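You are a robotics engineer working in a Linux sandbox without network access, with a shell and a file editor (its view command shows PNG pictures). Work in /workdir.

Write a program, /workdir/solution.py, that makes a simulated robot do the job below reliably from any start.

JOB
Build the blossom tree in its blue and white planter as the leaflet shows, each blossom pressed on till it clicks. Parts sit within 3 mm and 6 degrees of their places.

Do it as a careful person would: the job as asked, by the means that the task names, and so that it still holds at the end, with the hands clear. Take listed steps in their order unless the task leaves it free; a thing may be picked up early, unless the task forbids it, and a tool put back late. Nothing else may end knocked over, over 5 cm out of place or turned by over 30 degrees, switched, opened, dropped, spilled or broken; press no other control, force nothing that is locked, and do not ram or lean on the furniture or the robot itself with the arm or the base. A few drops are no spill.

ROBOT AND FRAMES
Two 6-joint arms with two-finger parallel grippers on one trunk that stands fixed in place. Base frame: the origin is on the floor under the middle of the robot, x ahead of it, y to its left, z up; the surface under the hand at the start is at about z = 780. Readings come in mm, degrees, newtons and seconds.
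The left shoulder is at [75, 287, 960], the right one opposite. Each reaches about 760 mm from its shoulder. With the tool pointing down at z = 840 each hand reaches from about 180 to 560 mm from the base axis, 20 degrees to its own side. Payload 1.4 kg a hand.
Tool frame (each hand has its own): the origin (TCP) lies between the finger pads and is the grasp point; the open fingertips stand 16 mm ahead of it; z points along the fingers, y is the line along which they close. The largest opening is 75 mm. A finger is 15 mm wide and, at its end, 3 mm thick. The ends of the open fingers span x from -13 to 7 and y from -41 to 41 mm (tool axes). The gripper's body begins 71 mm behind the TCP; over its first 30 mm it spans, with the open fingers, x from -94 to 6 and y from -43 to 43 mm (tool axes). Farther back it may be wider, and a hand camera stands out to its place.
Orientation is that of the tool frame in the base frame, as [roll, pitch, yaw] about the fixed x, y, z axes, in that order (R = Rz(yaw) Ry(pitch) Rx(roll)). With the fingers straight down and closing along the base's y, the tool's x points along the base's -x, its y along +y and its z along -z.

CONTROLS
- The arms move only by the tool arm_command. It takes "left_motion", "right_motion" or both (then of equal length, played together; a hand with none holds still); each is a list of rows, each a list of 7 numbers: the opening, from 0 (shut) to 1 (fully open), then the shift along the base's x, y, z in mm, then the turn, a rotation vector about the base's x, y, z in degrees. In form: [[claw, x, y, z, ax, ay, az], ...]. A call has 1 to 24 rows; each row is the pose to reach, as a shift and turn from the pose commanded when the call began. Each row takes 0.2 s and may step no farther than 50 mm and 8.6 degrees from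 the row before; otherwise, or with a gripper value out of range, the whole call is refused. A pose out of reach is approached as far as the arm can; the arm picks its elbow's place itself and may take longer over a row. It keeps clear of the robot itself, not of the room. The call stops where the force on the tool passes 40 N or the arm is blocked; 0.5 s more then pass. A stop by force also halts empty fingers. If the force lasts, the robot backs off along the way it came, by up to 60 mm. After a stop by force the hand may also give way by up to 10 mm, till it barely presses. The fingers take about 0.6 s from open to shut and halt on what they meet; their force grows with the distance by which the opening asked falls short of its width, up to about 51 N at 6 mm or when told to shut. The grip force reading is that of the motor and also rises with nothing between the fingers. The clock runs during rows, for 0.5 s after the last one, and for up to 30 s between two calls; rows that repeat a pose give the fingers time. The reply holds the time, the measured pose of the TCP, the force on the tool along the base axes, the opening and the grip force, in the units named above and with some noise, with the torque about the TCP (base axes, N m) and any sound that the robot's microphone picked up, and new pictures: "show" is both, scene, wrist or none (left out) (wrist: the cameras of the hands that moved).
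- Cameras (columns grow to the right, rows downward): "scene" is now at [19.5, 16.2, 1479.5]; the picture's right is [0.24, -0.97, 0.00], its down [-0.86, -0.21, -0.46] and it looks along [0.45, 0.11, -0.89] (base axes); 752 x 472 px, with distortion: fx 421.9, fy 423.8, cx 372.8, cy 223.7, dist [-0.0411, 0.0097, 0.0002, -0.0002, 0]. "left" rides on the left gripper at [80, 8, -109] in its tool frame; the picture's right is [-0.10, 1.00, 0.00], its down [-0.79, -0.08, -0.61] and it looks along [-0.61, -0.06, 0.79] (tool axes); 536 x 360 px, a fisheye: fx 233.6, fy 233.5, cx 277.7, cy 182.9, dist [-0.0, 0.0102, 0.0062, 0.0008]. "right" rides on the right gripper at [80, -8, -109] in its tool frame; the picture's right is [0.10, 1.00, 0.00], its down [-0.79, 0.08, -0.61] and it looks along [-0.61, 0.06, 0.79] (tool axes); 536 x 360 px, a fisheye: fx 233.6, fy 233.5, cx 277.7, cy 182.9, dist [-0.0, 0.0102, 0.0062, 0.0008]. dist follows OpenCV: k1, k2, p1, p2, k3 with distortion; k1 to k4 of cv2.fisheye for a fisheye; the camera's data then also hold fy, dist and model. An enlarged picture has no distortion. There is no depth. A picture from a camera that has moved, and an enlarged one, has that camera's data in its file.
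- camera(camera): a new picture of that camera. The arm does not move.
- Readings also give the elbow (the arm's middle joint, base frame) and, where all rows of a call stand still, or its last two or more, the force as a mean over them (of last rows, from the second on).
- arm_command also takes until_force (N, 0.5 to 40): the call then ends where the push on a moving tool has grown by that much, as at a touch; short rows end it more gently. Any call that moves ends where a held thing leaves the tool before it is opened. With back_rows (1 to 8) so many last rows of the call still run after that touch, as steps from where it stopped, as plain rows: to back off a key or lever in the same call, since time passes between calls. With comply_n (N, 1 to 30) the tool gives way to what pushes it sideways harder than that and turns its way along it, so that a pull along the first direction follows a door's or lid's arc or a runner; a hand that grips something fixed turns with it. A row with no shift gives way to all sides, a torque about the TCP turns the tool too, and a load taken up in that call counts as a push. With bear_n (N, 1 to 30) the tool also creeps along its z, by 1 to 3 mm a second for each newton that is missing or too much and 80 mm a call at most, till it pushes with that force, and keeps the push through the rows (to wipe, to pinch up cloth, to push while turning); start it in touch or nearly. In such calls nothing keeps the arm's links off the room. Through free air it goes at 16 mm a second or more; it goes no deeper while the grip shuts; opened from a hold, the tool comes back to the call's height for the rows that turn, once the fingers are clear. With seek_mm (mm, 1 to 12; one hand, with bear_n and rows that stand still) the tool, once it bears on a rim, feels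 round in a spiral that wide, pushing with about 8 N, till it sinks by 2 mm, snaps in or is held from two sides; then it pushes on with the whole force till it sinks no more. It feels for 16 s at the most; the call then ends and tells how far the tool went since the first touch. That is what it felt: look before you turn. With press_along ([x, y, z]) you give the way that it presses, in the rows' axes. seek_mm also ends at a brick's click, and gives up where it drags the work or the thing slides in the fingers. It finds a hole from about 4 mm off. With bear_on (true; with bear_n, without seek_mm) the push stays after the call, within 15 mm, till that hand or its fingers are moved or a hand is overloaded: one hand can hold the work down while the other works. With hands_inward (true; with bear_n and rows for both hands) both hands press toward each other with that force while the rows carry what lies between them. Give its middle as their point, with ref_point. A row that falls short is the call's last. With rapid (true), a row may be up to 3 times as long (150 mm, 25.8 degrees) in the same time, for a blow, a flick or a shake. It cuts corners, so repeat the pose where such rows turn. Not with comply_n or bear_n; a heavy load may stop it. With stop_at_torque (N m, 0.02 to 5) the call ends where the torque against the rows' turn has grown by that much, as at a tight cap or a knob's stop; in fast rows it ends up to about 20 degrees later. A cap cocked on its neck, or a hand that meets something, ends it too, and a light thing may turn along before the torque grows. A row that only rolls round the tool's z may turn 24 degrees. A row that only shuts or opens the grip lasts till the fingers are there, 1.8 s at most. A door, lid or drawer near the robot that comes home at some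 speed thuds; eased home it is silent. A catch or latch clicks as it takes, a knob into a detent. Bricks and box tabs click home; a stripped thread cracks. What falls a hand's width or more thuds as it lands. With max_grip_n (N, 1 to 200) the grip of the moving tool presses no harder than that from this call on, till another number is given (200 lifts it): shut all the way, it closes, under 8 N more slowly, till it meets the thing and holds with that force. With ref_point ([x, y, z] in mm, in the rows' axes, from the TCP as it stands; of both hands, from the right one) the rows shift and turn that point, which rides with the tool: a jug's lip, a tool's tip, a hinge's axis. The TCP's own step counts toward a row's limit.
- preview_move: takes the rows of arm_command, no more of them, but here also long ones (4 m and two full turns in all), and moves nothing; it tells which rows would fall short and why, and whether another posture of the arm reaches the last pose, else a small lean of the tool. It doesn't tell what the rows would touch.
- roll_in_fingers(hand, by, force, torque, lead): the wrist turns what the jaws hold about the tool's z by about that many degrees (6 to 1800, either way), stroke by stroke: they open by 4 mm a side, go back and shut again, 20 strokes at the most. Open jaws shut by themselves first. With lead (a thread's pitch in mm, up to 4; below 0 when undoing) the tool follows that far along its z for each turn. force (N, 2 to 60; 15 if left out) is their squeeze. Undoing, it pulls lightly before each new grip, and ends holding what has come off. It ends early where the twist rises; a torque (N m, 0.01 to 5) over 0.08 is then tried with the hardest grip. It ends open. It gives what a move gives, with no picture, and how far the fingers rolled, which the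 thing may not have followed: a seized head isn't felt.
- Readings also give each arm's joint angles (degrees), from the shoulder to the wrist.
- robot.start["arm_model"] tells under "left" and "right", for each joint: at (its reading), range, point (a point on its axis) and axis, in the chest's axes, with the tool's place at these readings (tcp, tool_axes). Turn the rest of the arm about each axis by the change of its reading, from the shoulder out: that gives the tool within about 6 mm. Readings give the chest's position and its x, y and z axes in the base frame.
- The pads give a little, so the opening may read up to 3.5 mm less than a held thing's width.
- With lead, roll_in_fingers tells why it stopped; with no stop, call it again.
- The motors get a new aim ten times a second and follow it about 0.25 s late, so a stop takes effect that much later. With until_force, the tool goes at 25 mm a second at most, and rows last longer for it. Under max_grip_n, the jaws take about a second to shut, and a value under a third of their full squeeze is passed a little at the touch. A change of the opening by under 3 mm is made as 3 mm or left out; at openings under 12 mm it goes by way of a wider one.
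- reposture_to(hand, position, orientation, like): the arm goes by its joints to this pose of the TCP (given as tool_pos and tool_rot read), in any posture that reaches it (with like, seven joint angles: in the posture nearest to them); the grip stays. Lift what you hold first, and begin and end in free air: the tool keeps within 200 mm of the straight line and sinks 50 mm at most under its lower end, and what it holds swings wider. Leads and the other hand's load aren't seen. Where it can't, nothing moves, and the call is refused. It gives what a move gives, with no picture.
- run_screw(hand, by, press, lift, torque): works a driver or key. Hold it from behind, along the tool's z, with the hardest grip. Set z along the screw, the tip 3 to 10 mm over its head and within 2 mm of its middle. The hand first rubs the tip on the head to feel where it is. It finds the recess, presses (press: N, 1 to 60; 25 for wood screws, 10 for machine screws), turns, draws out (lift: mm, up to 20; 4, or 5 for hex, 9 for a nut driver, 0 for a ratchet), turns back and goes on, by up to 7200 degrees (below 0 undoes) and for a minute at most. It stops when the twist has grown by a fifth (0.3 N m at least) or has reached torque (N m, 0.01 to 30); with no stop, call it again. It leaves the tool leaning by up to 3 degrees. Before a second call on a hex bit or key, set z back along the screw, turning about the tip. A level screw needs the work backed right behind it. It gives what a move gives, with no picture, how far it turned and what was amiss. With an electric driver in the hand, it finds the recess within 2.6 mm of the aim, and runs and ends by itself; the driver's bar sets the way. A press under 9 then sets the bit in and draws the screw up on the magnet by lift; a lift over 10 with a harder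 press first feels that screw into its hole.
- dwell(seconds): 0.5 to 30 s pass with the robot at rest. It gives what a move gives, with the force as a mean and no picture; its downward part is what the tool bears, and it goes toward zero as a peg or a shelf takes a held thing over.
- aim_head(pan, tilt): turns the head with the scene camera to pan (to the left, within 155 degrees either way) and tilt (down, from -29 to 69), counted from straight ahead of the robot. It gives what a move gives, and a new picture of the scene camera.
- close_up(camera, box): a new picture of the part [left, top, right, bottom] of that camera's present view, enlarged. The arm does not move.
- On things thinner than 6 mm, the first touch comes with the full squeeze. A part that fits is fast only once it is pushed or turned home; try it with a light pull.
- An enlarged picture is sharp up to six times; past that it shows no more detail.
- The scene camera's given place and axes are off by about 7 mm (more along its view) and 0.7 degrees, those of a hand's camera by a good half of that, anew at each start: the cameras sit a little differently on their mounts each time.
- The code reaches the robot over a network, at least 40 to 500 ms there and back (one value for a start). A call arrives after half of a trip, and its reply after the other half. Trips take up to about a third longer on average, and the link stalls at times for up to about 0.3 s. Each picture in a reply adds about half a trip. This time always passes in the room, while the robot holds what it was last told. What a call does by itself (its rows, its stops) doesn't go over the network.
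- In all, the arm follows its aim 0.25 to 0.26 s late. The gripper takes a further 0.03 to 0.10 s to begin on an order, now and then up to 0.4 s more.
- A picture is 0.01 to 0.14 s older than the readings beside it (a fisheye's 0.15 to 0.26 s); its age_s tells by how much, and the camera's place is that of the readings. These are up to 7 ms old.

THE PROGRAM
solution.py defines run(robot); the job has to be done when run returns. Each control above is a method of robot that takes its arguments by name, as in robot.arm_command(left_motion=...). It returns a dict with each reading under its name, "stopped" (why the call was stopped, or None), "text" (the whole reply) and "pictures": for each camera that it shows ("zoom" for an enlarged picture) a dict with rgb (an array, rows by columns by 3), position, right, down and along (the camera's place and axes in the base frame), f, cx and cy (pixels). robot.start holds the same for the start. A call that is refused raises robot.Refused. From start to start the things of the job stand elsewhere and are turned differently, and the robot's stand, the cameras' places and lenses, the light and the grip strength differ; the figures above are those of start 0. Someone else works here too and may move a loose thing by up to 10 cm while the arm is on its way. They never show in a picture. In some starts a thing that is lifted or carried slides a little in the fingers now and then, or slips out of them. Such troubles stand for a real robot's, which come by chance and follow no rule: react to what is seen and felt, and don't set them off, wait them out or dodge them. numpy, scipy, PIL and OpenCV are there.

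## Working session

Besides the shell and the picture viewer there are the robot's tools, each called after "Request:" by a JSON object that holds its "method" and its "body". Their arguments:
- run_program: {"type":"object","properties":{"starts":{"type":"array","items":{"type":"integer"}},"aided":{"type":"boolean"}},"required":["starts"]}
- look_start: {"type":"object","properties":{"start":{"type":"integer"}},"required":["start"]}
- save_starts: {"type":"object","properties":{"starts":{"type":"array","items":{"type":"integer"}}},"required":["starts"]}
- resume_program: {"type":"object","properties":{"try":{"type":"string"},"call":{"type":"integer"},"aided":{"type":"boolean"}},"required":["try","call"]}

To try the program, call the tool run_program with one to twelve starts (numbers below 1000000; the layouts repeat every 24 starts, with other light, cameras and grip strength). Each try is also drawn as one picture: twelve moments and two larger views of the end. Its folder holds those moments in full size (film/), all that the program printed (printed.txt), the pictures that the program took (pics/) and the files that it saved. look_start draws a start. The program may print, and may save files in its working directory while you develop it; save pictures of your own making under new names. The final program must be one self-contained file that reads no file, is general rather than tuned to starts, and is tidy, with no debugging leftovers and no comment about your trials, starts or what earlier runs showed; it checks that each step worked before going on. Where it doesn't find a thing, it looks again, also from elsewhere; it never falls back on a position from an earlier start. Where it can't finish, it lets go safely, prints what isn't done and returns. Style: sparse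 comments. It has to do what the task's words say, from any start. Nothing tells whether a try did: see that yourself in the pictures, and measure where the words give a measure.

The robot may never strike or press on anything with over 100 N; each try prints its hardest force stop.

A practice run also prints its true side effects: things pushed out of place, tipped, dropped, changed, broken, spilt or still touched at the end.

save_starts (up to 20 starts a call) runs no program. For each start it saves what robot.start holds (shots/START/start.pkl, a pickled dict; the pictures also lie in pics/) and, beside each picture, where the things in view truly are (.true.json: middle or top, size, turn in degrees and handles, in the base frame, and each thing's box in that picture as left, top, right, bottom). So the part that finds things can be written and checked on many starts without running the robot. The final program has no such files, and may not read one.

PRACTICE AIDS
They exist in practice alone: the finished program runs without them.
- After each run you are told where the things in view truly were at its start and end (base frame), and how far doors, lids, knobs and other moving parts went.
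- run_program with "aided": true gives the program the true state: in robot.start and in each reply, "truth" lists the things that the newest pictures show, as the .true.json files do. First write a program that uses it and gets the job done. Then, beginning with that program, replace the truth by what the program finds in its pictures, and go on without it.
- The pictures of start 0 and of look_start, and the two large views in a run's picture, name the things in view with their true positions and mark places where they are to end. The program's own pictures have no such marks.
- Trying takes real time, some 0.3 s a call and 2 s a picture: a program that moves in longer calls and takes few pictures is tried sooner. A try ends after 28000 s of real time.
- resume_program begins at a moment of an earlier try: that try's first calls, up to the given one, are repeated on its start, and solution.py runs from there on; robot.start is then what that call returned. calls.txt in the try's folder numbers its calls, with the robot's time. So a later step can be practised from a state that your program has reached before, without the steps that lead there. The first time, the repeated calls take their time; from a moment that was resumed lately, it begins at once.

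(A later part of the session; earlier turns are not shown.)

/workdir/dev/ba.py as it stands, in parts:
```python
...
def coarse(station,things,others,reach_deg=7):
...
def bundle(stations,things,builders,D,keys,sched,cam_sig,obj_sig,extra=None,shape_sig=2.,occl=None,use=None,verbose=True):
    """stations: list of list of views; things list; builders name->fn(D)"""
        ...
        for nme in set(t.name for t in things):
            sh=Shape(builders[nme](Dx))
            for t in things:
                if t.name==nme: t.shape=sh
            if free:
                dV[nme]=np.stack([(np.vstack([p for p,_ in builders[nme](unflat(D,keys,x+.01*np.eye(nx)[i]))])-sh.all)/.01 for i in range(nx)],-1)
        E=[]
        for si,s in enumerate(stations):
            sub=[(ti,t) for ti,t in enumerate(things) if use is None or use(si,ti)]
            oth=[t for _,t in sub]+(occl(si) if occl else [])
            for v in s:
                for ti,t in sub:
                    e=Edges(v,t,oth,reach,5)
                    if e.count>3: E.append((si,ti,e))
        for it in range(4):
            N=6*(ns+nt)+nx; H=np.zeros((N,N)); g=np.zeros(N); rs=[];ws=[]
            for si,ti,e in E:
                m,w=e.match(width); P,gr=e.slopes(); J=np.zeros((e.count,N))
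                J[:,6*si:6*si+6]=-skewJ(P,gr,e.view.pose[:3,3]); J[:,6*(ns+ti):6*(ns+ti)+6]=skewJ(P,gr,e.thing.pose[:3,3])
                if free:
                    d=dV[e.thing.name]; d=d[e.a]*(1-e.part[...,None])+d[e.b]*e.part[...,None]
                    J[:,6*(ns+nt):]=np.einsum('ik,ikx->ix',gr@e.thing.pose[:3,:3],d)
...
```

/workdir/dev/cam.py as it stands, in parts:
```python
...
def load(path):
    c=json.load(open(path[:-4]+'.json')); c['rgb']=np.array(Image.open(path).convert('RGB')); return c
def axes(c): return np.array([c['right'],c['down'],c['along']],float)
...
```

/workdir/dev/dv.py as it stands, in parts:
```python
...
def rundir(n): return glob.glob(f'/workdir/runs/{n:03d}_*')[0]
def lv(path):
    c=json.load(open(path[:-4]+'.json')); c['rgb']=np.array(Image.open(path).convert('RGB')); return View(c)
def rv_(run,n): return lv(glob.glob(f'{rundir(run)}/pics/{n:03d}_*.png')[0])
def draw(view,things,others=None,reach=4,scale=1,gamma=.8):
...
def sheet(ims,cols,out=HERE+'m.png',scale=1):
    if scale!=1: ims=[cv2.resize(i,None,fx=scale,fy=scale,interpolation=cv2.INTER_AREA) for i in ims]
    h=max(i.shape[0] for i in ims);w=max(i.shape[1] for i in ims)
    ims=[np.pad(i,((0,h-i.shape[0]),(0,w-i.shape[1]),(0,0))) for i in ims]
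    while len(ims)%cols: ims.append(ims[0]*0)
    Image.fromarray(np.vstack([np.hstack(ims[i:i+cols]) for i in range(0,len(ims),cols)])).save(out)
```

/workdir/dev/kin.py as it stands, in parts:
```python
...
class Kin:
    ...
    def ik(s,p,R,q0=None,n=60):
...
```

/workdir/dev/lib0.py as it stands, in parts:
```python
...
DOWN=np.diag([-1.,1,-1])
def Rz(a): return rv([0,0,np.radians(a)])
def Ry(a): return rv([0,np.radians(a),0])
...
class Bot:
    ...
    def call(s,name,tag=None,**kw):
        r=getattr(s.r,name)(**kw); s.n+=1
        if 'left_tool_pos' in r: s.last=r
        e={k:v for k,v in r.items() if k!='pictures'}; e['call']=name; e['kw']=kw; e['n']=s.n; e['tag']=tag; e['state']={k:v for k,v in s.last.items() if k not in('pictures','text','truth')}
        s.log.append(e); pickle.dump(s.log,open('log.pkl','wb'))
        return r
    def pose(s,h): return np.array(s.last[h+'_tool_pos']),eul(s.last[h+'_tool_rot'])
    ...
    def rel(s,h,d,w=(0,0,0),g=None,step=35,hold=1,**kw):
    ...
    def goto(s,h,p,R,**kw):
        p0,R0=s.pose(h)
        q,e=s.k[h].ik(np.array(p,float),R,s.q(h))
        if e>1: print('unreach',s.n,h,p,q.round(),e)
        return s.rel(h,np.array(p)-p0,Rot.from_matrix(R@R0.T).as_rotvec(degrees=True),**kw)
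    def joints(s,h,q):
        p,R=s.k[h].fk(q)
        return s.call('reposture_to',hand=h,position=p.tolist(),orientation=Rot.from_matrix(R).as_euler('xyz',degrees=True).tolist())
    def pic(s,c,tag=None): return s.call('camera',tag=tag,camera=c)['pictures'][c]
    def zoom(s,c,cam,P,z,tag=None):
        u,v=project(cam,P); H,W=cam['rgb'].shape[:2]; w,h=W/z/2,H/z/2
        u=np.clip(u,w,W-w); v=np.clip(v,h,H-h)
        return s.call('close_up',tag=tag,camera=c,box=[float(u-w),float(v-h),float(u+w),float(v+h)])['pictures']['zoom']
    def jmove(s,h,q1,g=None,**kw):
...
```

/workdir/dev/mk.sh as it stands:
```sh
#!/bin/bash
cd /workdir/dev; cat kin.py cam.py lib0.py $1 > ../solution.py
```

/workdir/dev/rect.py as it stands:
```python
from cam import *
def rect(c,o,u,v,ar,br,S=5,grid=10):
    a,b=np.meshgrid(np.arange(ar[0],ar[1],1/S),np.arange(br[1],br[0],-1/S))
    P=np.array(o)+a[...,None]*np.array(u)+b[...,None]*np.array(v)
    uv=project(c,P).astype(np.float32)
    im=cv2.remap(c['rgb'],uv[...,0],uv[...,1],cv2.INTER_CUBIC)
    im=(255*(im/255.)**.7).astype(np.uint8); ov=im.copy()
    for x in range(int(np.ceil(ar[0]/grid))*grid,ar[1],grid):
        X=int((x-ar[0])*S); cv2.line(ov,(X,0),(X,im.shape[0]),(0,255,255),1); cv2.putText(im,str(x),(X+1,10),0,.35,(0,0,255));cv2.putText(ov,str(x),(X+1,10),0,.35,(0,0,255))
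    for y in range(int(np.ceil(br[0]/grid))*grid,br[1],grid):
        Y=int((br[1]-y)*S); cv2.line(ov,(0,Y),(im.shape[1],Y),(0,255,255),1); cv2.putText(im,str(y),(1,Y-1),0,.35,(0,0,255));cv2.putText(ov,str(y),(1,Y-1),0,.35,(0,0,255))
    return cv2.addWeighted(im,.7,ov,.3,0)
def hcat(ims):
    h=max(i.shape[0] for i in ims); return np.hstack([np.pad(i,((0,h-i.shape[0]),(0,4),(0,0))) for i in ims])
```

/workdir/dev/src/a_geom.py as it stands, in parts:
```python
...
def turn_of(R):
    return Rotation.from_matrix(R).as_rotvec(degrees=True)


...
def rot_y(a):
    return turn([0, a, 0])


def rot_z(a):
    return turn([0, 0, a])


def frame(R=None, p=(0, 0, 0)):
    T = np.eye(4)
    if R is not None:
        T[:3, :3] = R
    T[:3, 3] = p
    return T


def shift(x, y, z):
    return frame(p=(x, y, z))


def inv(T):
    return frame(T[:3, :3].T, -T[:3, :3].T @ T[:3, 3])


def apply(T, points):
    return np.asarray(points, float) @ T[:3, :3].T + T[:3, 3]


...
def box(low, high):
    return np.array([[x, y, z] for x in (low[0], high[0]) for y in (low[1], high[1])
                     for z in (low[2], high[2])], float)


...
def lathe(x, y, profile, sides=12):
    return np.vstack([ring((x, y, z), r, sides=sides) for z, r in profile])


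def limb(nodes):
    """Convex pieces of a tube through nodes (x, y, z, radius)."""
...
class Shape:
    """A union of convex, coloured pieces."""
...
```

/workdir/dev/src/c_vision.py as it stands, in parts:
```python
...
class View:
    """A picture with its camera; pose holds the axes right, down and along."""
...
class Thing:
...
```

View /workdir/dev/m.png

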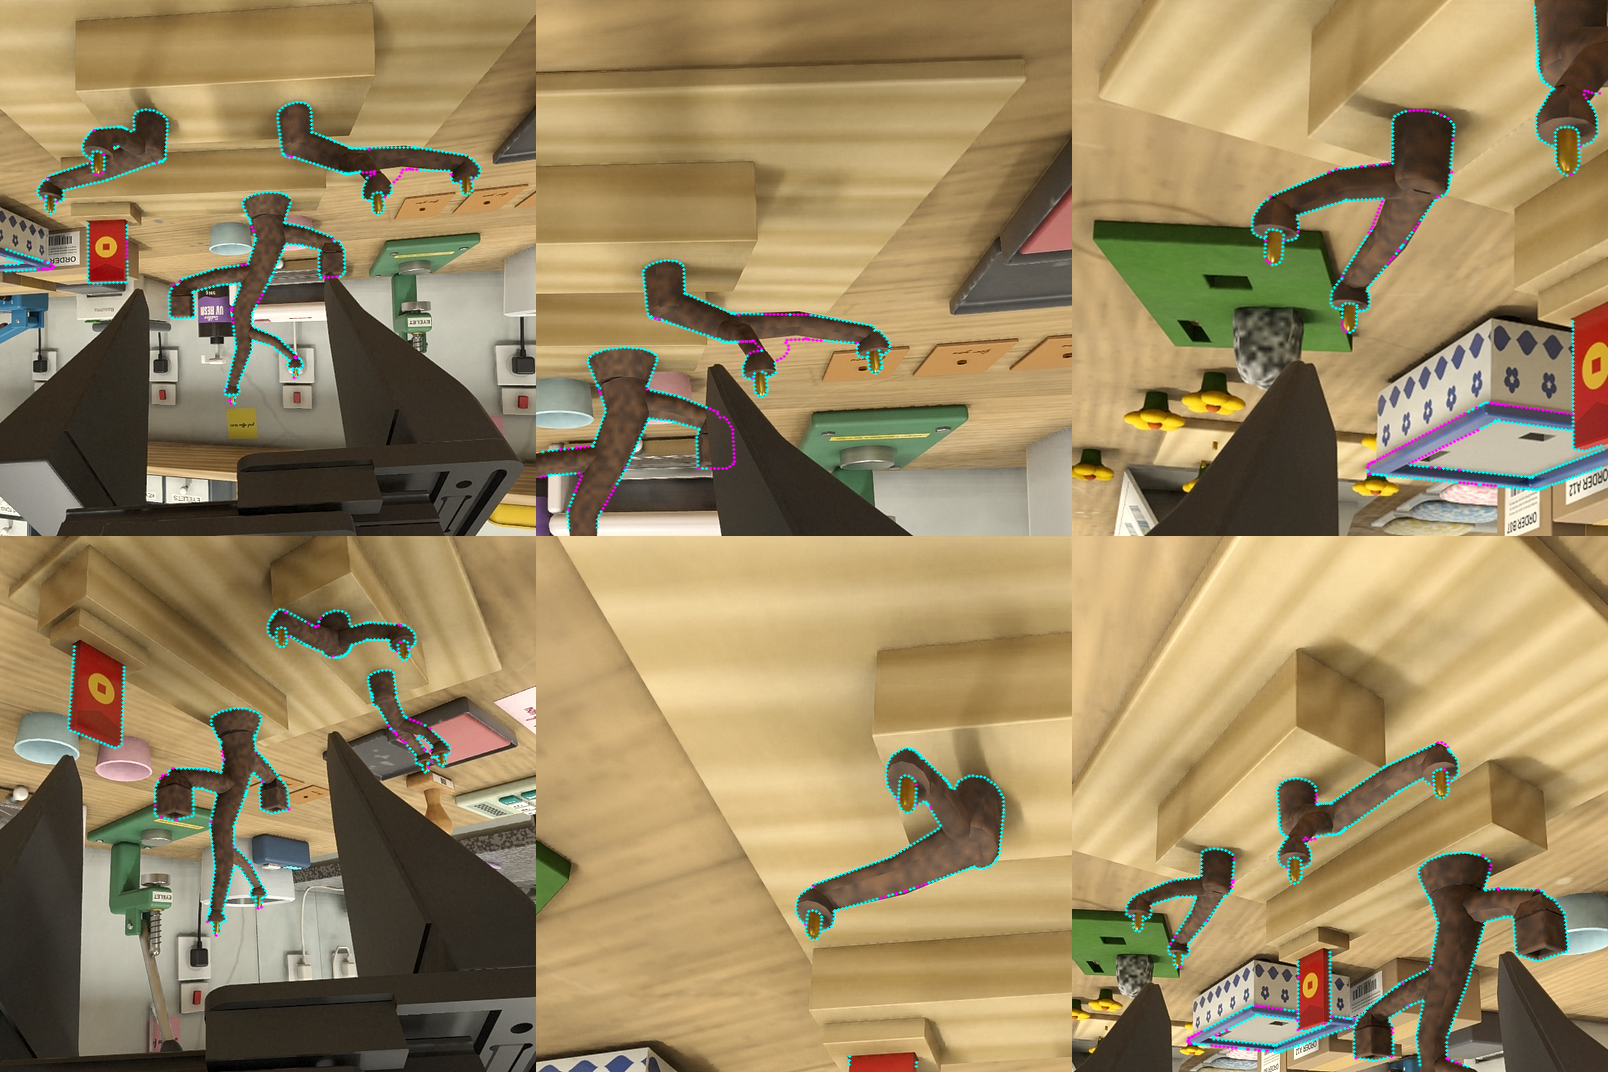

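```bash
cd /workdir/dev
cat > shapes0.py <<'E'
from dv import *
def tip(x,y,z,P):
    return [(lathe(x,y,[(z-P[2],P[1]),(z-P[3],P[0]),(z,P[0])]),'brown'),(lathe(x,y,[(z,P[4]),(z+P[5]-2.5,P[4]),(z+P[5]-1,P[4]*.78),(z+P[5],P[4]*.35)]),'gold')]
def socket(x,z,S):
    w,h,w2,h2=S
    return [(np.vstack([box((x-w,-w,z-h),(x+w,w,z)),box((x-w2,-w2,z-h-h2),(x+w2,w2,z-h))]),'brown')]
def planar(n): return [(a,0,b,r) for a,b,r in n]
def trunk(D):
    p=[(lathe(0,0,[(0,D['foot'][0]),(D['foot'][2],D['foot'][1])]),'brown')]
    for k in('main','twig','armL','armR'): p+=[(x,'brown') for x in limb(D[k])]
    for x,z in D['sock']: p+=socket(x,z,D['sockS'])
    for x,y,z in D['tpins']: p+=tip(x,y,z,D['tip'])
    return p
def branch(D,n):
    p=[(lathe(0,0,[(0,D['stub'][0]),(D['stub'][2],D['stub'][1])]),'brown')]
    p+=[(x,'brown') for x in limb(D[n+'main'])+limb(D[n+'twig'])]
    for x,y,z in D[n+'pins']: p+=tip(x,y,z,D['tip'])
    return p
def planter(D):
    w,d,t,wi,di,soil=D['rim']
    z=52-t
    p=[(box((-w,-d,z),(w,-di,52)),'blue'),(box((-w,di,z),(w,d,52)),'blue'),(box((-w,-d,z),(-wi,d,52)),'blue'),(box((wi,-d,z),(w,d,52)),'blue')]
    return p+[(box((-75,-50,0),(75,50,soil)),None)]
E
cat > t2.py <<'E'
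from shapes0 import *
from ba import *
R=rot_z(-102)
B=dict(T=trunk,L=lambda D:branch(D,'L'),S=lambda D:branch(D,'S'),E=lambda D:[(box((-14,-2.5,0),(14,2.5,56)),'red'),(box((-20,-9,0),(20,9,10)),None)],P=planter)
D,TP,VP=pickle.load(open('fit1.pkl','rb'))
for k in('main','twig','armL','armR','Lmain','Smain'): D[k]=np.array(planar(D[k]))
D['tpins']=np.array([(x,0,z) for x,z in D['tpins']])
D['Ltwig']=np.array([[-22,0,24,4.3],[-24,-12,31,3.6],[-25.5,-20,42,3]])
th=[Thing(n,0,p) for n,p in zip('TLSEP',TP)]
for t,ry,ks in zip(th,(0,-2.9,1.9),(('main','twig','armL','armR','tpins'),('Lmain','Ltwig','Lpins'),('Smain','Stwig','Spins'))):
    new=frame(R@rot_y(ry),t.pose[:3,3]); M=inv(new)@t.pose; t.pose=new
    for k in ks: D[k][:,:3]=apply(M,D[k][:,:3])
st=[[rv_(10,n) for n in g] for g in ((5,6,7,8,9),(18,19,20),(26,27,28),(34,35,36),(42,44,45),(51,52,53),(59,60,62),(68,69,70))]
for s,p in zip(st,VP):
    for v,q in zip(s,p): v.pose=q
keys=[k for k in D if k!='rim']
def extra(D):
    r=[]
    for a,b in(('Lmain',D['Lpins'][0]),('Ltwig',D['Lpins'][1]),('Smain',D['Spins'][0]),('Stwig',D['Spins'][1]),('twig',D['tpins'][0]),('main',D['tpins'][1])):
        r+=list((D[a][-1,:3]-b+[0,0,6])*[5,5,1])
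    return r
D=bundle(st,th,B,D,keys,[(16,6,1),(10,3,1),(8,2,1),(6,1.5,1),(6,1.5,1),(5,1,1)],[(7,1)]+[(8,4)]*7,[[5,5,.1,.02,.02,.02]]+[[5,5,.1,.1,.1,.02]]*2+[[.3,.3,.3,.1,.1,.1],[.3,.3,.1,.1,.1,.5]],extra=extra)
pickle.dump((D,[t.pose for t in th],[[v.pose for v in s] for s in st]),open('fit2.pkl','wb'))
for k in keys: print(k,np.round(D[k],1).tolist())
for t in th: print(t.name,t.pose[:3,3],turn_of(R.T@t.pose[:3,:3]),np.ptp(t.shape.all,axis=0), apply(t.pose,(t.shape.all.max(0)+t.shape.all.min(0))/2))
E
python3 t2.py
cat > e4.py <<'E'
def run(robot):
    b=Bot(robot)
    P={'left':[-20,-20,100,50,90,0],'right':[-20,-20,100,50,90,0]}
    b.joints('left',P['left'])
    h='right'
    Bl=np.array([245,-128,792.]); PL=np.array([406,18,825.]); M=np.array([267,43,795.])
    views=[([255,-128,850],30,0,[Bl]),([290,-120,880],50,30,[Bl,PL,M]),([255,-150,850],80,40,[Bl,M]),([400,10,930],40,10,[PL,M]),([400,0,900],60,35,[PL,M]),([330,20,900],0,0,[PL,M]),([300,40,900],100,10,[PL,M])]
    for p,az,th,ts in views:
        R=Rz(az)@Ry(-th)@DOWN; p=np.array(p,float)
        q,e=b.k[h].ik(p,R,[0,30,90,50,90,0])
        if e>1: print('skip',p,az,th,q.round()); continue
        b.rel(h,[0,0,max(0,950-b.pose(h)[0][2])])
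        q2,e=b.k[h].ik(np.r_[p[:2],max(p[2],950)],R,q); b.jmove(h,q2); b.goto(h,p,R)
        c=b.pic(h)
        for t in ts:
            sz=50 if t is Bl else 190
            d=np.linalg.norm(t-c['position']); z=float(np.clip(360/(233*sz/d)*.9,1.2,6))
            b.zoom(h,c,t,z)
    b.rel(h,[0,0,100])
    # grippers looking at each other
    for hh,p,R in (('right',[380,-70,1050],Rz(50)@Ry(-40)@DOWN),('left',[330,150,1030],Rz(-50)@Ry(-55)@DOWN)):
        q,e=b.k[hh].ik(np.array(p,float),R,[30,10,90,50,90,0]); print(q.round(),e); b.jmove(hh,q)
    b.call('aim_head',pan=-10,tilt=52)
    for roll in (0,-45,-90,45,90):
        q=b.q('right'); q[5]=roll; b.jmove('right',q)
        c=b.pic('scene'); p,R=b.pose('right'); b.zoom('scene',c,p-60*R[:,2],2.2)
        c=b.pic('left'); b.zoom('left',c,p-60*R[:,2],1.6)
    for g in (1,.5,0):
        for hh in('right','left'):
            b.rel(hh,[0,0,0],g=g,hold=3); c=b.pic(hh); b.zoom(hh,c,b.pose(hh)[0],2)
E
./mk.sh e4.py
```

```text
16 6 1 n 9662 good 0.91 rms 0.67
10 3 1 n 9704 good 0.90 rms 0.45
8 2 1 n 9729 good 0.88 rms 0.38
6 1.5 1 n 9744 good 0.87 rms 0.33
6 1.5 1 n 9740 good 0.87 rms 0.33
5 1 1 n 9726 good 0.83 rms 0.27
foot [18.1, 13.1, 13.3]
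main [[0.7, -0.2, 10.0, 12.6], [-2.9, -0.1, 28.2, 11.5], [7.4, 0.1, 53.7, 9.7], [20.0, -0.1, 80.6, 7.7], [19.1, -0.2, 108.0, 5.9], [28.2, -0.1, 134.7, 3.9]]
twig [[21.6, -0.2, 93.5, 5.1], [-3.9, -0.1, 103.3, 3.8], [-18.0, -0.3, 116.5, 3.0]]
armL [[-4.8, 0.1, 22.2, 7.9], [-27.1, -0.2, 26.4, 6.7], [-46.1, -0.1, 33.1, 5.5]]
armR [[8.9, 0.1, 52.0, 6.9], [37.1, 0.1, 54.4, 6.3], [64.5, 0.2, 61.3, 5.5]]
sock [[-46.2, 55.6], [64.2, 84.0]]
sockS [7.6, 16.6, 5.0, 7.1]
tpins [[-18.0, -0.3, 122.5], [28.1, -0.1, 140.5]]
tip [5.2, 3.0, 7.1, 3.0, 2.0, 7.7]
stub [7.6, 6.9, 16.5]
Lmain [[3.8, -0.0, 11.4, 6.1], [-22.1, -0.1, 24.1, 5.2], [-48.9, 3.8, 22.3, 4.3], [-72.3, -0.3, 30.2, 3.5]]
Ltwig [[-21.8, 1.4, 23.2, 5.3], [-24.2, -12.0, 31.0, 3.5], [-26.1, -20.2, 42.3, 3.0]]
Lpins [[-72.3, -0.2, 36.2], [-26.1, -20.1, 48.3]]
Smain [[-4.1, -0.5, 11.5, 6.3], [24.6, 4.0, 21.2, 4.7], [48.3, 3.8, 28.1, 3.5]]
Stwig [[2.5, 0.1, 13.4, 4.4], [6.2, -17.9, 18.7, 3.8], [8.3, -32.4, 27.7, 3.0]]
Spins [[48.3, 3.8, 34.1], [8.3, -32.4, 33.8]]
T [501.95 339.26 818.13] [ 0.   -0.    0.01] [125.61  36.19 148.16] [500.07 330.44 892.21]
L [405.95 369.88 818.3 ] [ 0.01 -2.9  -0.  ] [85.08 33.5  55.96] [405.11 407.22 844.48]
S [392.39 305.64 818.23] [0.14 1.93 0.  ] [61.08 46.67 41.8 ] [373.42 285.47 838.3 ]
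E [477.35 221.42 818.41] [ 0.11 -0.08  0.55] [40. 18. 56.] [477.31 221.47 846.41]
P [524.63   0.58 779.94] [ 0.04 -0.04  5.47] [154. 104.  52.] [524.61   0.6  805.94]
```

Request:
{"method": "run_program", "body": {"starts": [2]}}

```text
start 2: the program ran to its end; ended at 73 s after 90 calls; force stops 0; side effects: none; picture: runs/011_start2/film.png
truly, at the start (base frame, mm): planter middle [406.0, 18.0, 806.0], turned -92.0 degrees; moss plate middle [267.0, 43.0, 801.0], turned -111.0 degrees; tree trunk middle [374.0, 339.0, 878.0], turned -90.0 degrees; lucky envelope middle [373.0, 228.0, 846.0], turned -90.0 degrees; long branch middle [266.0, 395.0, 837.0], turned -90.0 degrees; short branch middle [259.0, 271.0, 831.0], turned -90.0 degrees; blossom middle [301.0, -72.0, 790.0], turned 12.0 degrees; blossom middle [228.0, -266.0, 790.0], turned 21.0 degrees; blossom middle [245.0, -128.0, 790.0], turned 177.0 degrees; blossom middle [234.0, -73.0, 790.0], turned 76.0 degrees; blossom middle [393.0, -116.0, 790.0], turned 146.0 degrees; blossom middle [369.0, -253.0, 798.0], turned 127.0 degrees; blossom board middle [349.0, -220.0, 786.0], turned -86.0 degrees; blossom tree leaflet middle [331.0, -527.0, 913.0], turned -90.0 degrees; branch rack middle [319.0, 329.0, 804.0], turned -90.0 degrees; bead pouch middle [545.0, -280.0, 787.0], turned -90.0 degrees
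truly, at the end (base frame, mm): planter middle [406.0, 18.0, 806.0], turned -92.0 degrees; moss plate middle [267.0, 43.0, 801.0], turned -111.0 degrees; tree trunk middle [374.0, 339.0, 878.0], turned -90.0 degrees; lucky envelope middle [373.0, 228.0, 846.0], turned -90.0 degrees; long branch middle [266.0, 395.0, 837.0], turned -90.0 degrees; short branch middle [259.0, 271.0, 831.0], turned -90.0 degrees; blossom middle [301.0, -72.0, 790.0], turned 12.0 degrees; blossom middle [228.0, -266.0, 790.0], turned 21.0 degrees; blossom middle [245.0, -128.0, 790.0], turned 177.0 degrees; blossom middle [234.0, -73.0, 790.0], turned 76.0 degrees; blossom middle [393.0, -116.0, 790.0], turned 146.0 degrees; blossom middle [369.0, -253.0, 798.0], turned 127.0 degrees; branch rack middle [319.0, 329.0, 804.0], turned -90.0 degrees; parcel middle [545.0, 110.0, 805.0], turned -90.0 degrees; parcel middle [545.0, -30.0, 810.0], turned -90.0 degrees; parcel middle [545.0, -160.0, 815.0], turned -90.0 degrees
[ 33.   2.  93.  47.  79. -14.] 0.00030731807058546987
[ 18. -27. 128.  29.  64. -20.] 0.000171019999830105
```

```bash
cd /workdir/dev; ls ../runs/011_start2/pics/*.png | xargs -n1 basename | sed 's/.png//' | tr '\n' ' '; cat >> dv.py <<'E'
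def pics(run,kind=''): return sorted(glob.glob(f'{rundir(run)}/pics/*{kind}.png'))
def lab(im,t):
    im=np.ascontiguousarray(im); cv2.putText(im,str(t),(3,16),0,.6,(255,0,255),2); return im
def raw(f,g=.8): return lab((255*(np.array(Image.open(f).convert('RGB'))/255)**g).astype(np.uint8),os.path.basename(f)[:-4])
E
python3 - <<'E'
from dv import *
z=pics(11,'zoom')
sheet([raw(z[i]) for i in (0,1,4,6,8,9)],3,scale=.8)
sheet([raw(f,.6)[:,108:644] if Image.open(f).width>600 else raw(f,.6) for f in z[-16:-6]],4,out='m1.png',scale=.72)
E
```

```text
000_left 000_right 000_scene 006_right 007_zoom 011_right 013_zoom 014_zoom 015_zoom 019_right 021_zoom 022_zoom 027_right 028_zoom 029_zoom 033_right 034_zoom 035_zoom 041_right 042_zoom 043_zoom 048_right 049_zoom 050_zoom 055_scene 057_scene 058_zoom 059_left 060_zoom 062_scene 063_zoom 064_left 065_zoom 067_scene 068_zoom 069_left 070_zoom 072_scene 073_zoom 074_left 075_zoom 077_scene 078_zoom 079_left 080_zoom 082_right 083_zoom 085_left 086_zoom 089_right 090_zoom 092_left 093_zoom 095_right 096_zoom 099_left 100_zoom 
```

View /workdir/dev/m.png

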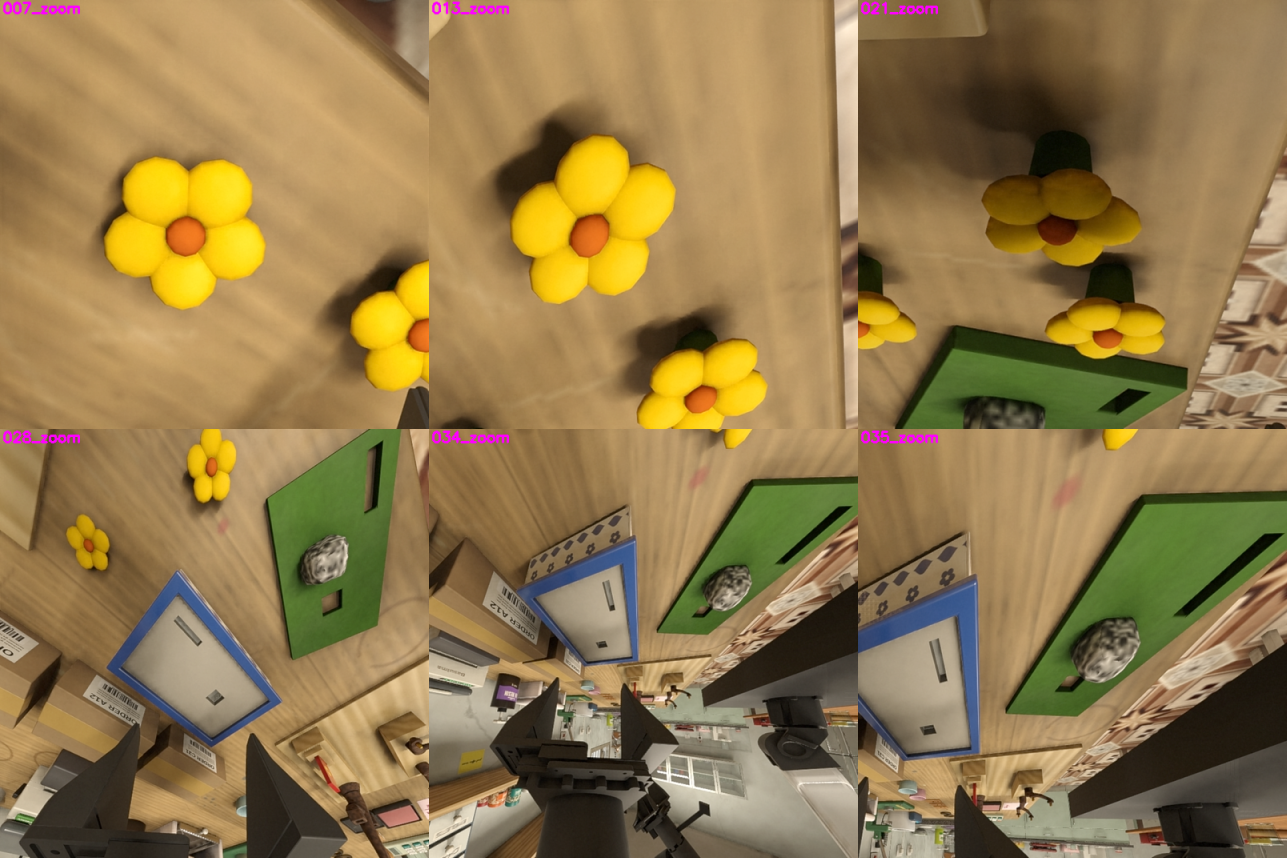

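View /workdir/dev/m1.png

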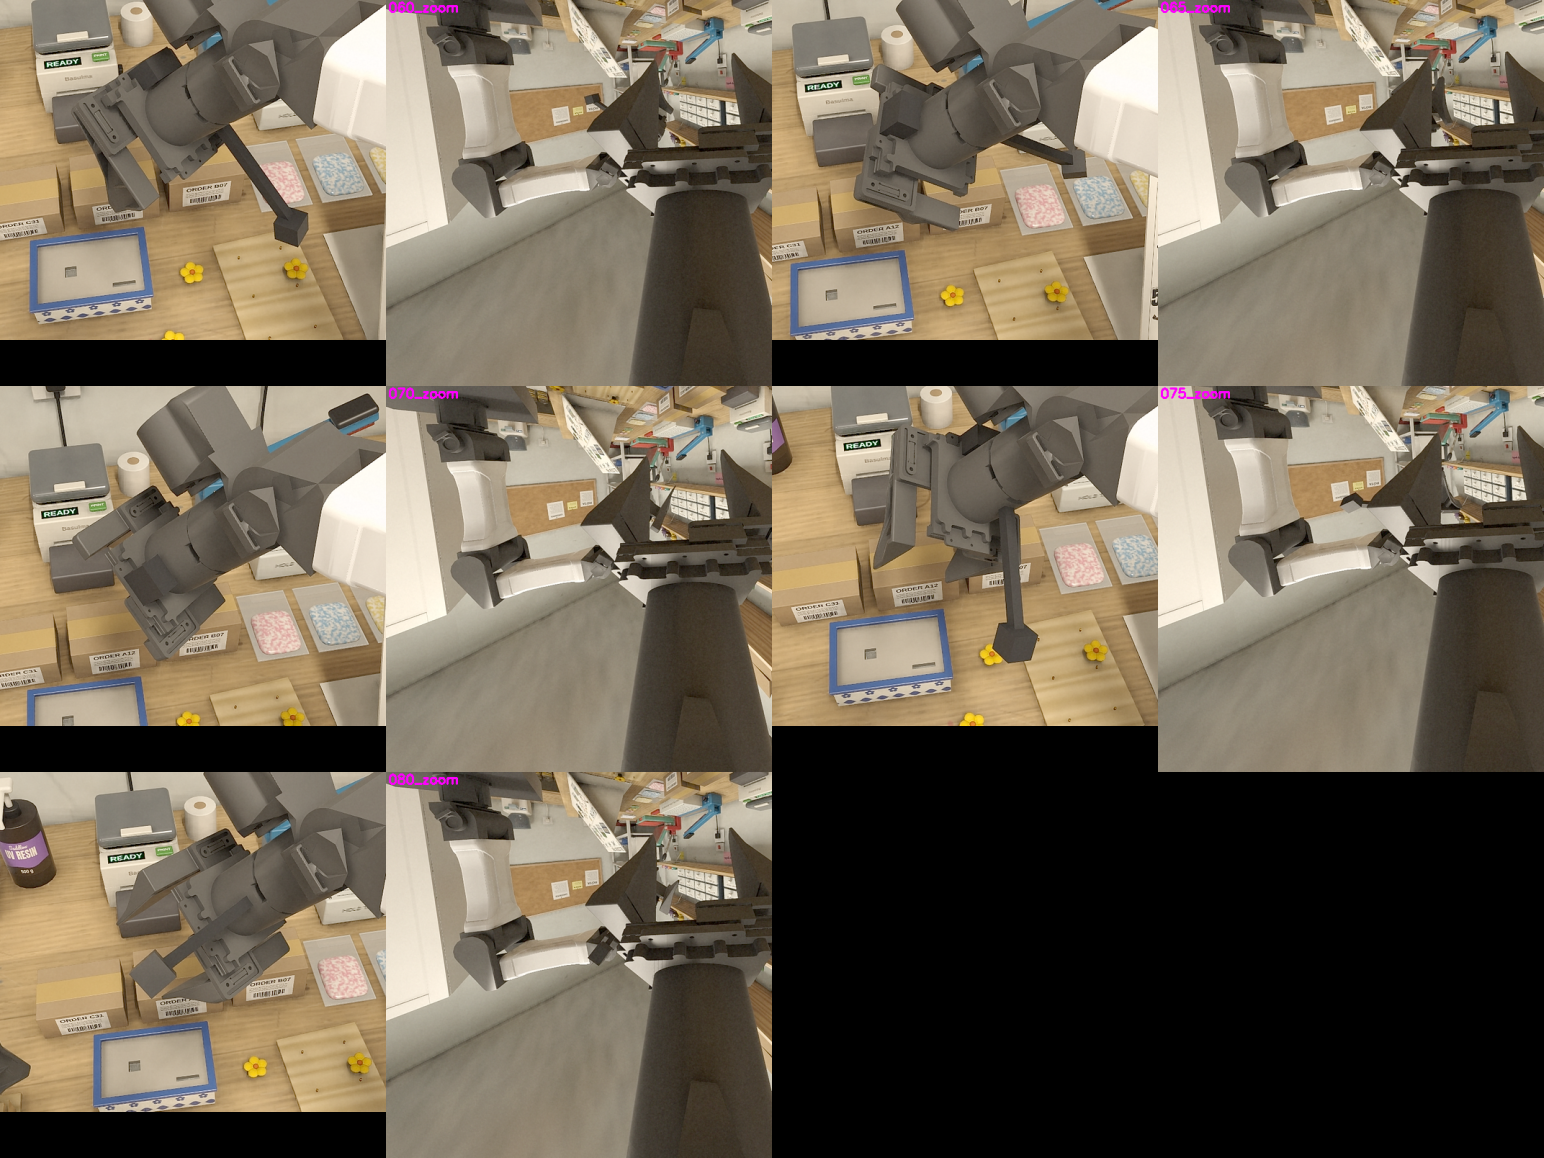

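```bash
cd /workdir/dev; cat > e5.py <<'E'
def run(robot):
    b=Bot(robot)
    b.joints('left',[-20,-20,100,50,90,0])
    h='right'
    R=Rz(90)@Ry(-80)@DOWN
    q,e=b.k[h].ik(np.array([330,0,1150.]),R,[20,0,110,0,40,0]); print(q.round(),e)
    b.jmove(h,[20,0,90,40,90,0]); b.jmove(h,q)
    b.call('aim_head',pan=-10,tilt=48)
    for roll,g in ((q[5],1),(q[5]-45,1),(q[5]+45,1),(q[5]+90,1),(q[5]-90,1),(q[5],0)):
        q1=q.copy(); q1[5]=np.clip(roll,-115,115); b.jmove(h,q1,g=g);b.rel(h,[0,0,0],hold=2)
        c=b.pic('scene'); p,R=b.pose('right'); b.zoom('scene',c,p-70*R[:,2]-10*R[:,0],2.2)
    b.jmove(h,[30,20,90,60,90,0])
    for g in (1,.5,.2,0):
        b.rel(h,[0,0,0],g=g,hold=3); c=b.pic(h); b.zoom(h,c,b.pose(h)[0],2)
E
./mk.sh e5.py
```

```text
(no output)
```

Request:
{"method": "run_program", "body": {"starts": [3]}}

```text
start 3: the program ran to its end; ended at 49 s after 42 calls; force stops 0; side effects: none; picture: runs/012_start3/film.png
truly, at the start (base frame, mm): planter middle [560.0, -8.0, 806.0], turned -96.0 degrees; moss plate middle [424.0, -25.0, 801.0], turned -85.0 degrees; tree trunk middle [601.0, 343.0, 878.0], turned -91.0 degrees; lucky envelope middle [598.0, 232.0, 846.0], turned -91.0 degrees; long branch middle [494.0, 401.0, 837.0], turned -91.0 degrees; short branch middle [485.0, 276.0, 831.0], turned -91.0 degrees; blossom middle [540.0, -311.0, 798.0], turned -145.0 degrees; blossom middle [394.0, -313.0, 798.0], turned 103.0 degrees; blossom middle [425.0, -248.0, 798.0], turned 144.0 degrees; blossom middle [498.0, -240.0, 798.0], turned -129.0 degrees; blossom middle [551.0, -213.0, 798.0], turned -129.0 degrees; blossom middle [436.0, -151.0, 790.0], turned 170.0 degrees; blossom tree leaflet middle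 [499.0, -591.0, 913.0], turned -94.0 degrees; blossom board middle [478.0, -276.0, 786.0], turned -81.0 degrees
truly, at the end (base frame, mm): planter middle [560.0, -8.0, 806.0], turned -96.0 degrees; moss plate middle [424.0, -25.0, 801.0], turned -85.0 degrees; tree trunk middle [601.0, 343.0, 878.0], turned -91.0 degrees; lucky envelope middle [598.0, 232.0, 846.0], turned -91.0 degrees; long branch middle [494.0, 401.0, 837.0], turned -91.0 degrees; short branch middle [485.0, 276.0, 831.0], turned -91.0 degrees; blossom middle [540.0, -311.0, 798.0], turned -145.0 degrees; blossom middle [394.0, -313.0, 798.0], turned 103.0 degrees; blossom middle [425.0, -248.0, 798.0], turned 144.0 degrees; blossom middle [498.0, -240.0, 798.0], turned -129.0 degrees; blossom middle [551.0, -213.0, 798.0], turned -129.0 degrees; blossom middle [436.0, -151.0, 790.0], turned 170.0 degrees; blossom board middle [478.0, -276.0, 786.0], turned -81.0 degrees; parcel middle [695.0, -80.0, 810.0], turned -90.0 degrees; parcel middle [695.0, -210.0, 815.0], turned -90.0 degrees; parcel middle [695.0, 60.0, 805.0], turned -90.0 degrees
[ 28.  -8. 105.  13.  30. -18.] 0.0011938249315101492
```

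```bash
cd /workdir/dev; cat > t3.py <<'E'
from dv import *
from rect import rect,hcat
import cam
log=pickle.load(open(rundir(12)+'/log.pkl','rb'))
Z=[e for e in log if e['call']=='close_up']; z=pics(12,'zoom')
def tool(st,h): return frame(Rotation.from_euler('xyz',st[h+'_tool_rot'],degrees=True).as_matrix(),st[h+'_tool_pos'])
if __name__=='__main__':
  ims=[]
  for e,f in list(zip(Z,z))[:6]:
    T=tool(e['state'],'right'); c=cam.load(f); d=apply(inv(T),c['position']); print(d,e['state']['right_gripper_width'])
    c['rgb']=(255*(c['rgb']/255)**.7).astype(np.uint8)
    if abs(d[1])>abs(d[0]): ims.append(rect(c,T[:3,3]+T[:3,1]*np.sign(d[1])*e['state']['right_gripper_width']/2,T[:3,2],T[:3,0],(-160,30),(-110,100),2.7,20))
    else: ims.append(rect(c,T[:3,3]-T[:3,0]*30,T[:3,2],T[:3,1],(-160,30),(-105,105),2.7,20))
  sheet(ims,3)
  sheet([raw(z[i],.5) for i in (6,8,9)],3,out='m1.png')
E
python3 t3.py
```

```text
[-343.67  281.99  -67.24] 75.0
[-459.39   -3.82  -72.32] 75.0
[-57.39 416.86 -72.72] 75.0
[252.85 292.45 -72.53] 75.0
[-341.37 -290.24  -73.75] 75.0
[-345.6   286.07  -73.77] 0.0
```

View /workdir/dev/m.png

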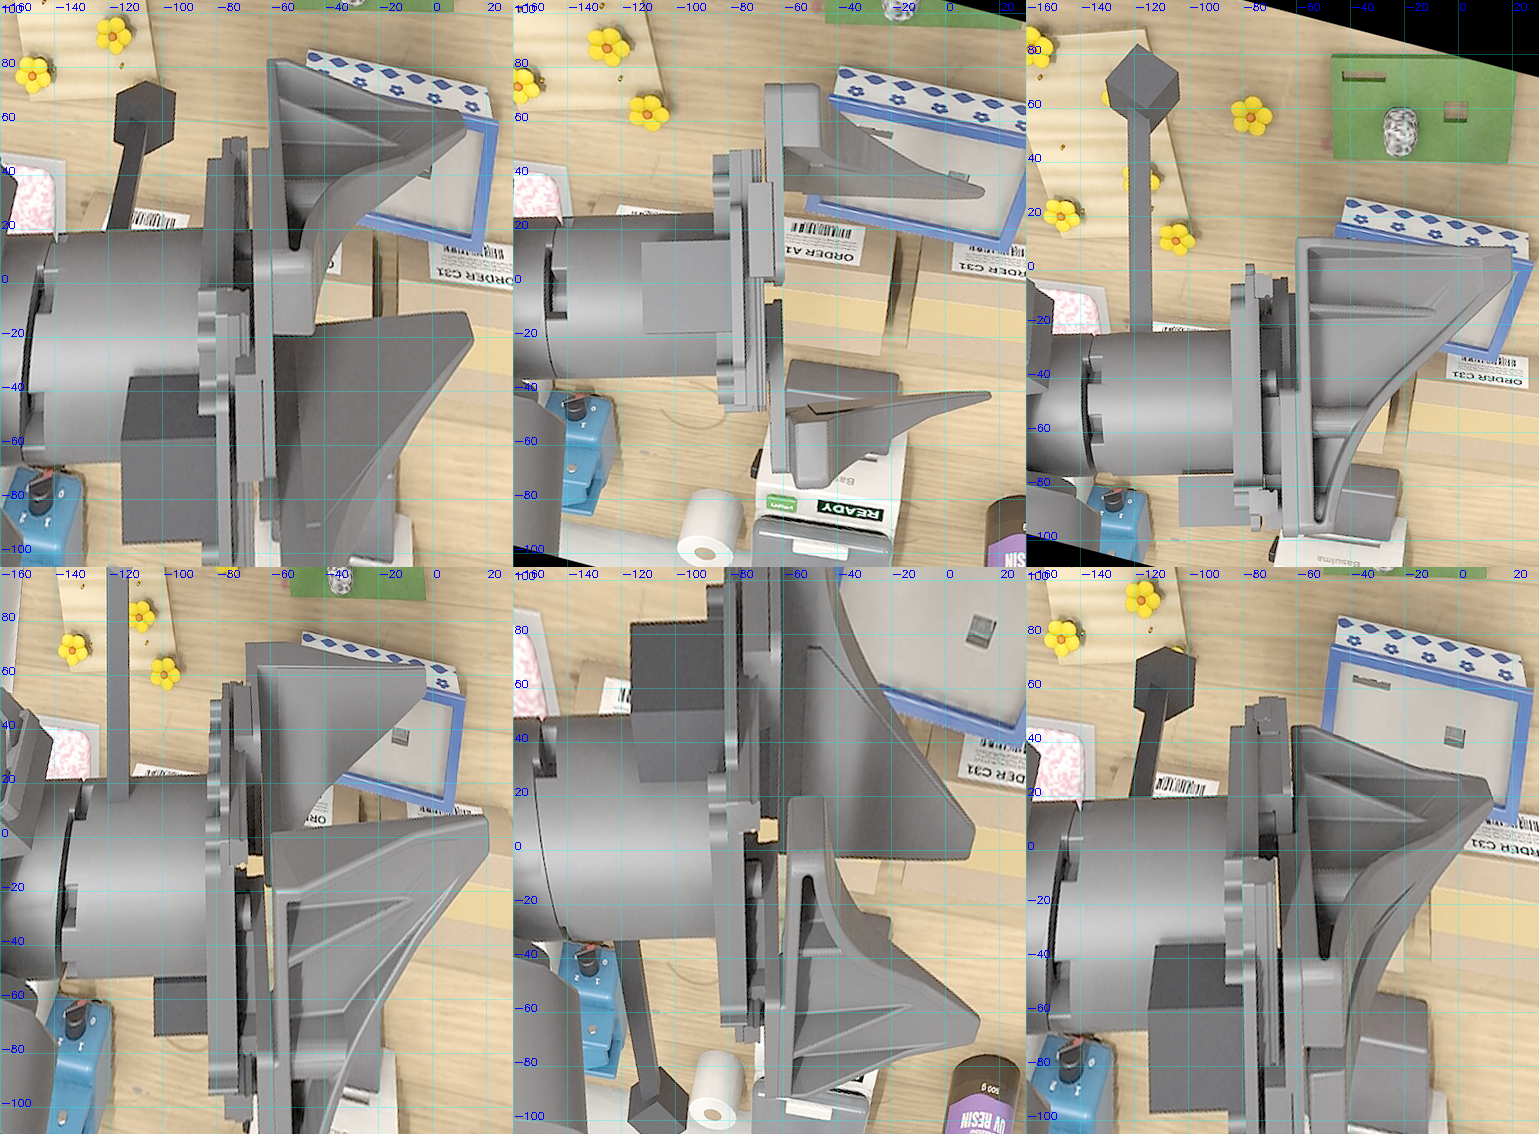

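View /workdir/dev/m1.png

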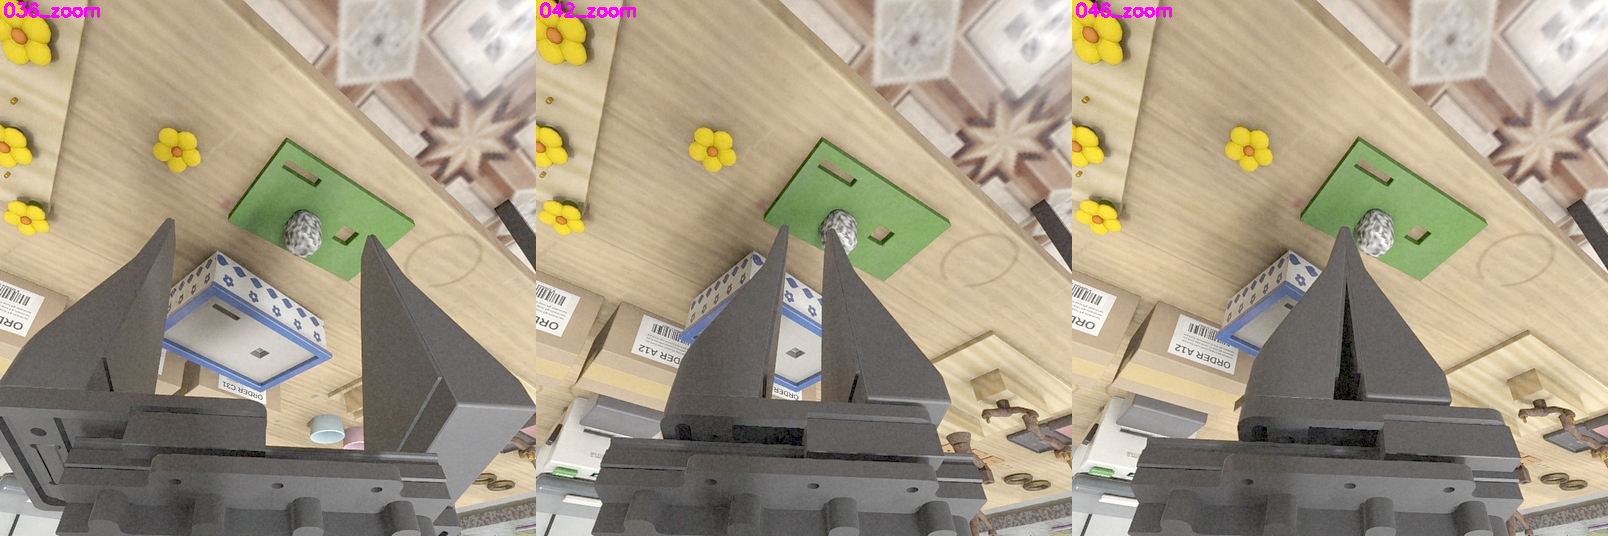

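```bash
cd /workdir/dev; python3 - <<'E'
s=open('ba.py').read()
s=s.replace("""            sub=[(ti,t) for ti,t in enumerate(things) if use is None or use(si,ti)]
            oth=[t for _,t in sub]+(occl(si) if occl else [])
            for v in s:
""","""            for v in s:
                sub=[(ti,t) for ti,t in enumerate(things) if not hasattr(v,'only') or any(t is o for o in v.only)]
                oth=[t for _,t in sub]+getattr(v,'occl',[])
""")
open('ba.py','w').write(s)
E
cat > t4.py <<'E'
from ba import *
from t3 import tool
def finger(D,s):
    secs=[np.array([[x0,y0,z],[x1,y0,z],[x0+c0,y1,z],[x1-c1,y1,z],[x0,y0+e0,z],[x1,y0+e1,z]]) for z,(x0,x1,y0,y1,c0,c1,e0,e1) in zip((16,13,0,-18,-40,-62),D['sec'])]
    return [(np.vstack(p)*[1,s,1],'black') for p in zip(secs,secs[1:])]
D=dict(sec=[[-2,4,0,2,.5,.5,1,1],[-6,6,0,3.5,1,1,2,2],[-19,6,.8,6.5,3,2,3,5],[-38,6,1.8,13,5,2,4,11],[-61,6,3,23,5,2,8,20],[-61,6,4,28,5,2,20,26]])
B={'p':lambda D:finger(D,1),'m':lambda D:finger(D,-1)}
body=Thing('b',Shape([(box((-94,-48,-88),(8,48,-60)),None),(lathe(-44,0,[(-200,29),(-88,29)]),None)]),np.eye(4))
foot=Shape([(box((-95,-14,-70),(-58,14,-36)),None)])
th=[];st=[];sig=[]
def add(v,T,w):
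    v.pose=inv(T)@v.pose; f=[Thing('p',Shape(B['p'](D)),shift(0,w/2,0)),Thing('m',Shape(B['m'](D)),shift(0,-w/2,0))]
    v.only=f; v.occl=[body,Thing('f',foot,shift(0,w/2+18,0)),Thing('f',foot,shift(0,-w/2-18,0))]; th.extend(f); return v
for run,rng in((12,slice(0,None)),(11,slice(-6,None))):
    log=pickle.load(open(rundir(run)+'/log.pkl','rb')); Z=[e for e in log if e['call']=='close_up']; g={}
    for e,f in list(zip(Z,pics(run,'zoom')))[rng]:
        c=e['kw']['camera']; h='right' if c=='scene' else c
        v=add(lv(f),tool(e['state'],h),e['state'][h+'_gripper_width'])
        if c=='scene': coarse([v],v.only,v.only+v.occl,2); st.append([v]); sig.append((20,4))
        else: g.setdefault(c,[]).append(v)
    for c in g:
        M=g[c][0].pose[:3,3]; st.append(g[c]); sig.append((3,.3))
n0=len(st)
for s in range(24):
    S=pickle.load(open(f'../shots/{s}/start.pkl','rb'))
    for h in('left','right'):
        st.append([add(View(S['pictures'][h]),tool(S,h),S[h+'_gripper_width'])]); sig.append((2.5,.3))
C0=[s[0].pose.copy() for s in st]
def extra(D):
    s=np.array(D['sec']); return [s[1,2]*30,(s[0,2])*10]
D=bundle(st,th,B,D,['sec'],[(20,8,0),(14,5,1),(10,3,1),(8,2,1),(6,1.5,1),(6,1.5,1)],sig,[[.01]*6]*len(th),extra=extra,shape_sig=1.)
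print(np.round(D['sec'],1))
G=np.array([gap(s[0].pose,c) for s,c in zip(st,C0)]); print(G[:n0]); print(G[n0::2].mean(0),G[n0+1::2].mean(0),G[n0:].std(0))
pickle.dump(D,open('fitf.pkl','wb'))
vs=[st[2][0],st[1][0],st[6][0],st[6][2],st[-1][0],st[3][0]]
sheet([draw(v,v.only,v.only+v.occl,gamma=.6)[:472,-644:][:,:536] for v in vs],3,scale=.9)
E
python3 t4.py
```

```text
20 8 0 n 8306 good 0.70 rms 2.23
14 5 1 n 8297 good 0.70 rms 1.26
10 3 1 n 8465 good 0.68 rms 0.84
8 2 1 n 8339 good 0.63 rms 0.63
6 1.5 1 n 8453 good 0.61 rms 0.50
6 1.5 1 n 8461 good 0.61 rms 0.48
[[ -1.9   3.4   0.2   2.1   0.5   0.4   1.    1. ]
 [ -6.1   7.   -0.    3.6   1.1   1.4   1.9   2. ]
 [-18.3   6.3   0.1   6.    3.    1.4   3.4   4.6]
 [-35.1   6.1   1.3  11.6   3.7   1.9   4.1   8.6]
 [-58.4   5.1   2.4  21.8   5.8   1.7   8.   18.2]
 [-61.    6.1   3.2  29.1   5.    3.1  20.   23.6]]
[[ -1.76 -18.93   8.26   1.89  -0.32   2.04]
 [ 10.89 -17.82  12.21   1.33   1.53   2.44]
 [ -2.07  -1.15  -0.73   0.02   0.69   0.18]
 [ -0.93  12.82  -0.81  -0.62  -0.12   1.65]
 [ -8.21 -10.33   7.01  -0.81   1.81   0.76]
 [ -1.36  -1.41   9.75   2.14   0.32   0.25]
 [  0.2   -1.49  -6.48  -0.33  -0.04   0.18]
 [ -1.15  -0.87   2.51   0.12   0.25  -0.65]
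 [ -5.5   -0.16  -1.4   -0.12  -0.21   0.04]]
[-1.45  0.96  0.54  0.02 -0.01 -0.05] [-0.02  0.87  0.7  -0.15 -0.    0.03] [3.46 2.17 2.74 0.15 0.09 0.11]
```

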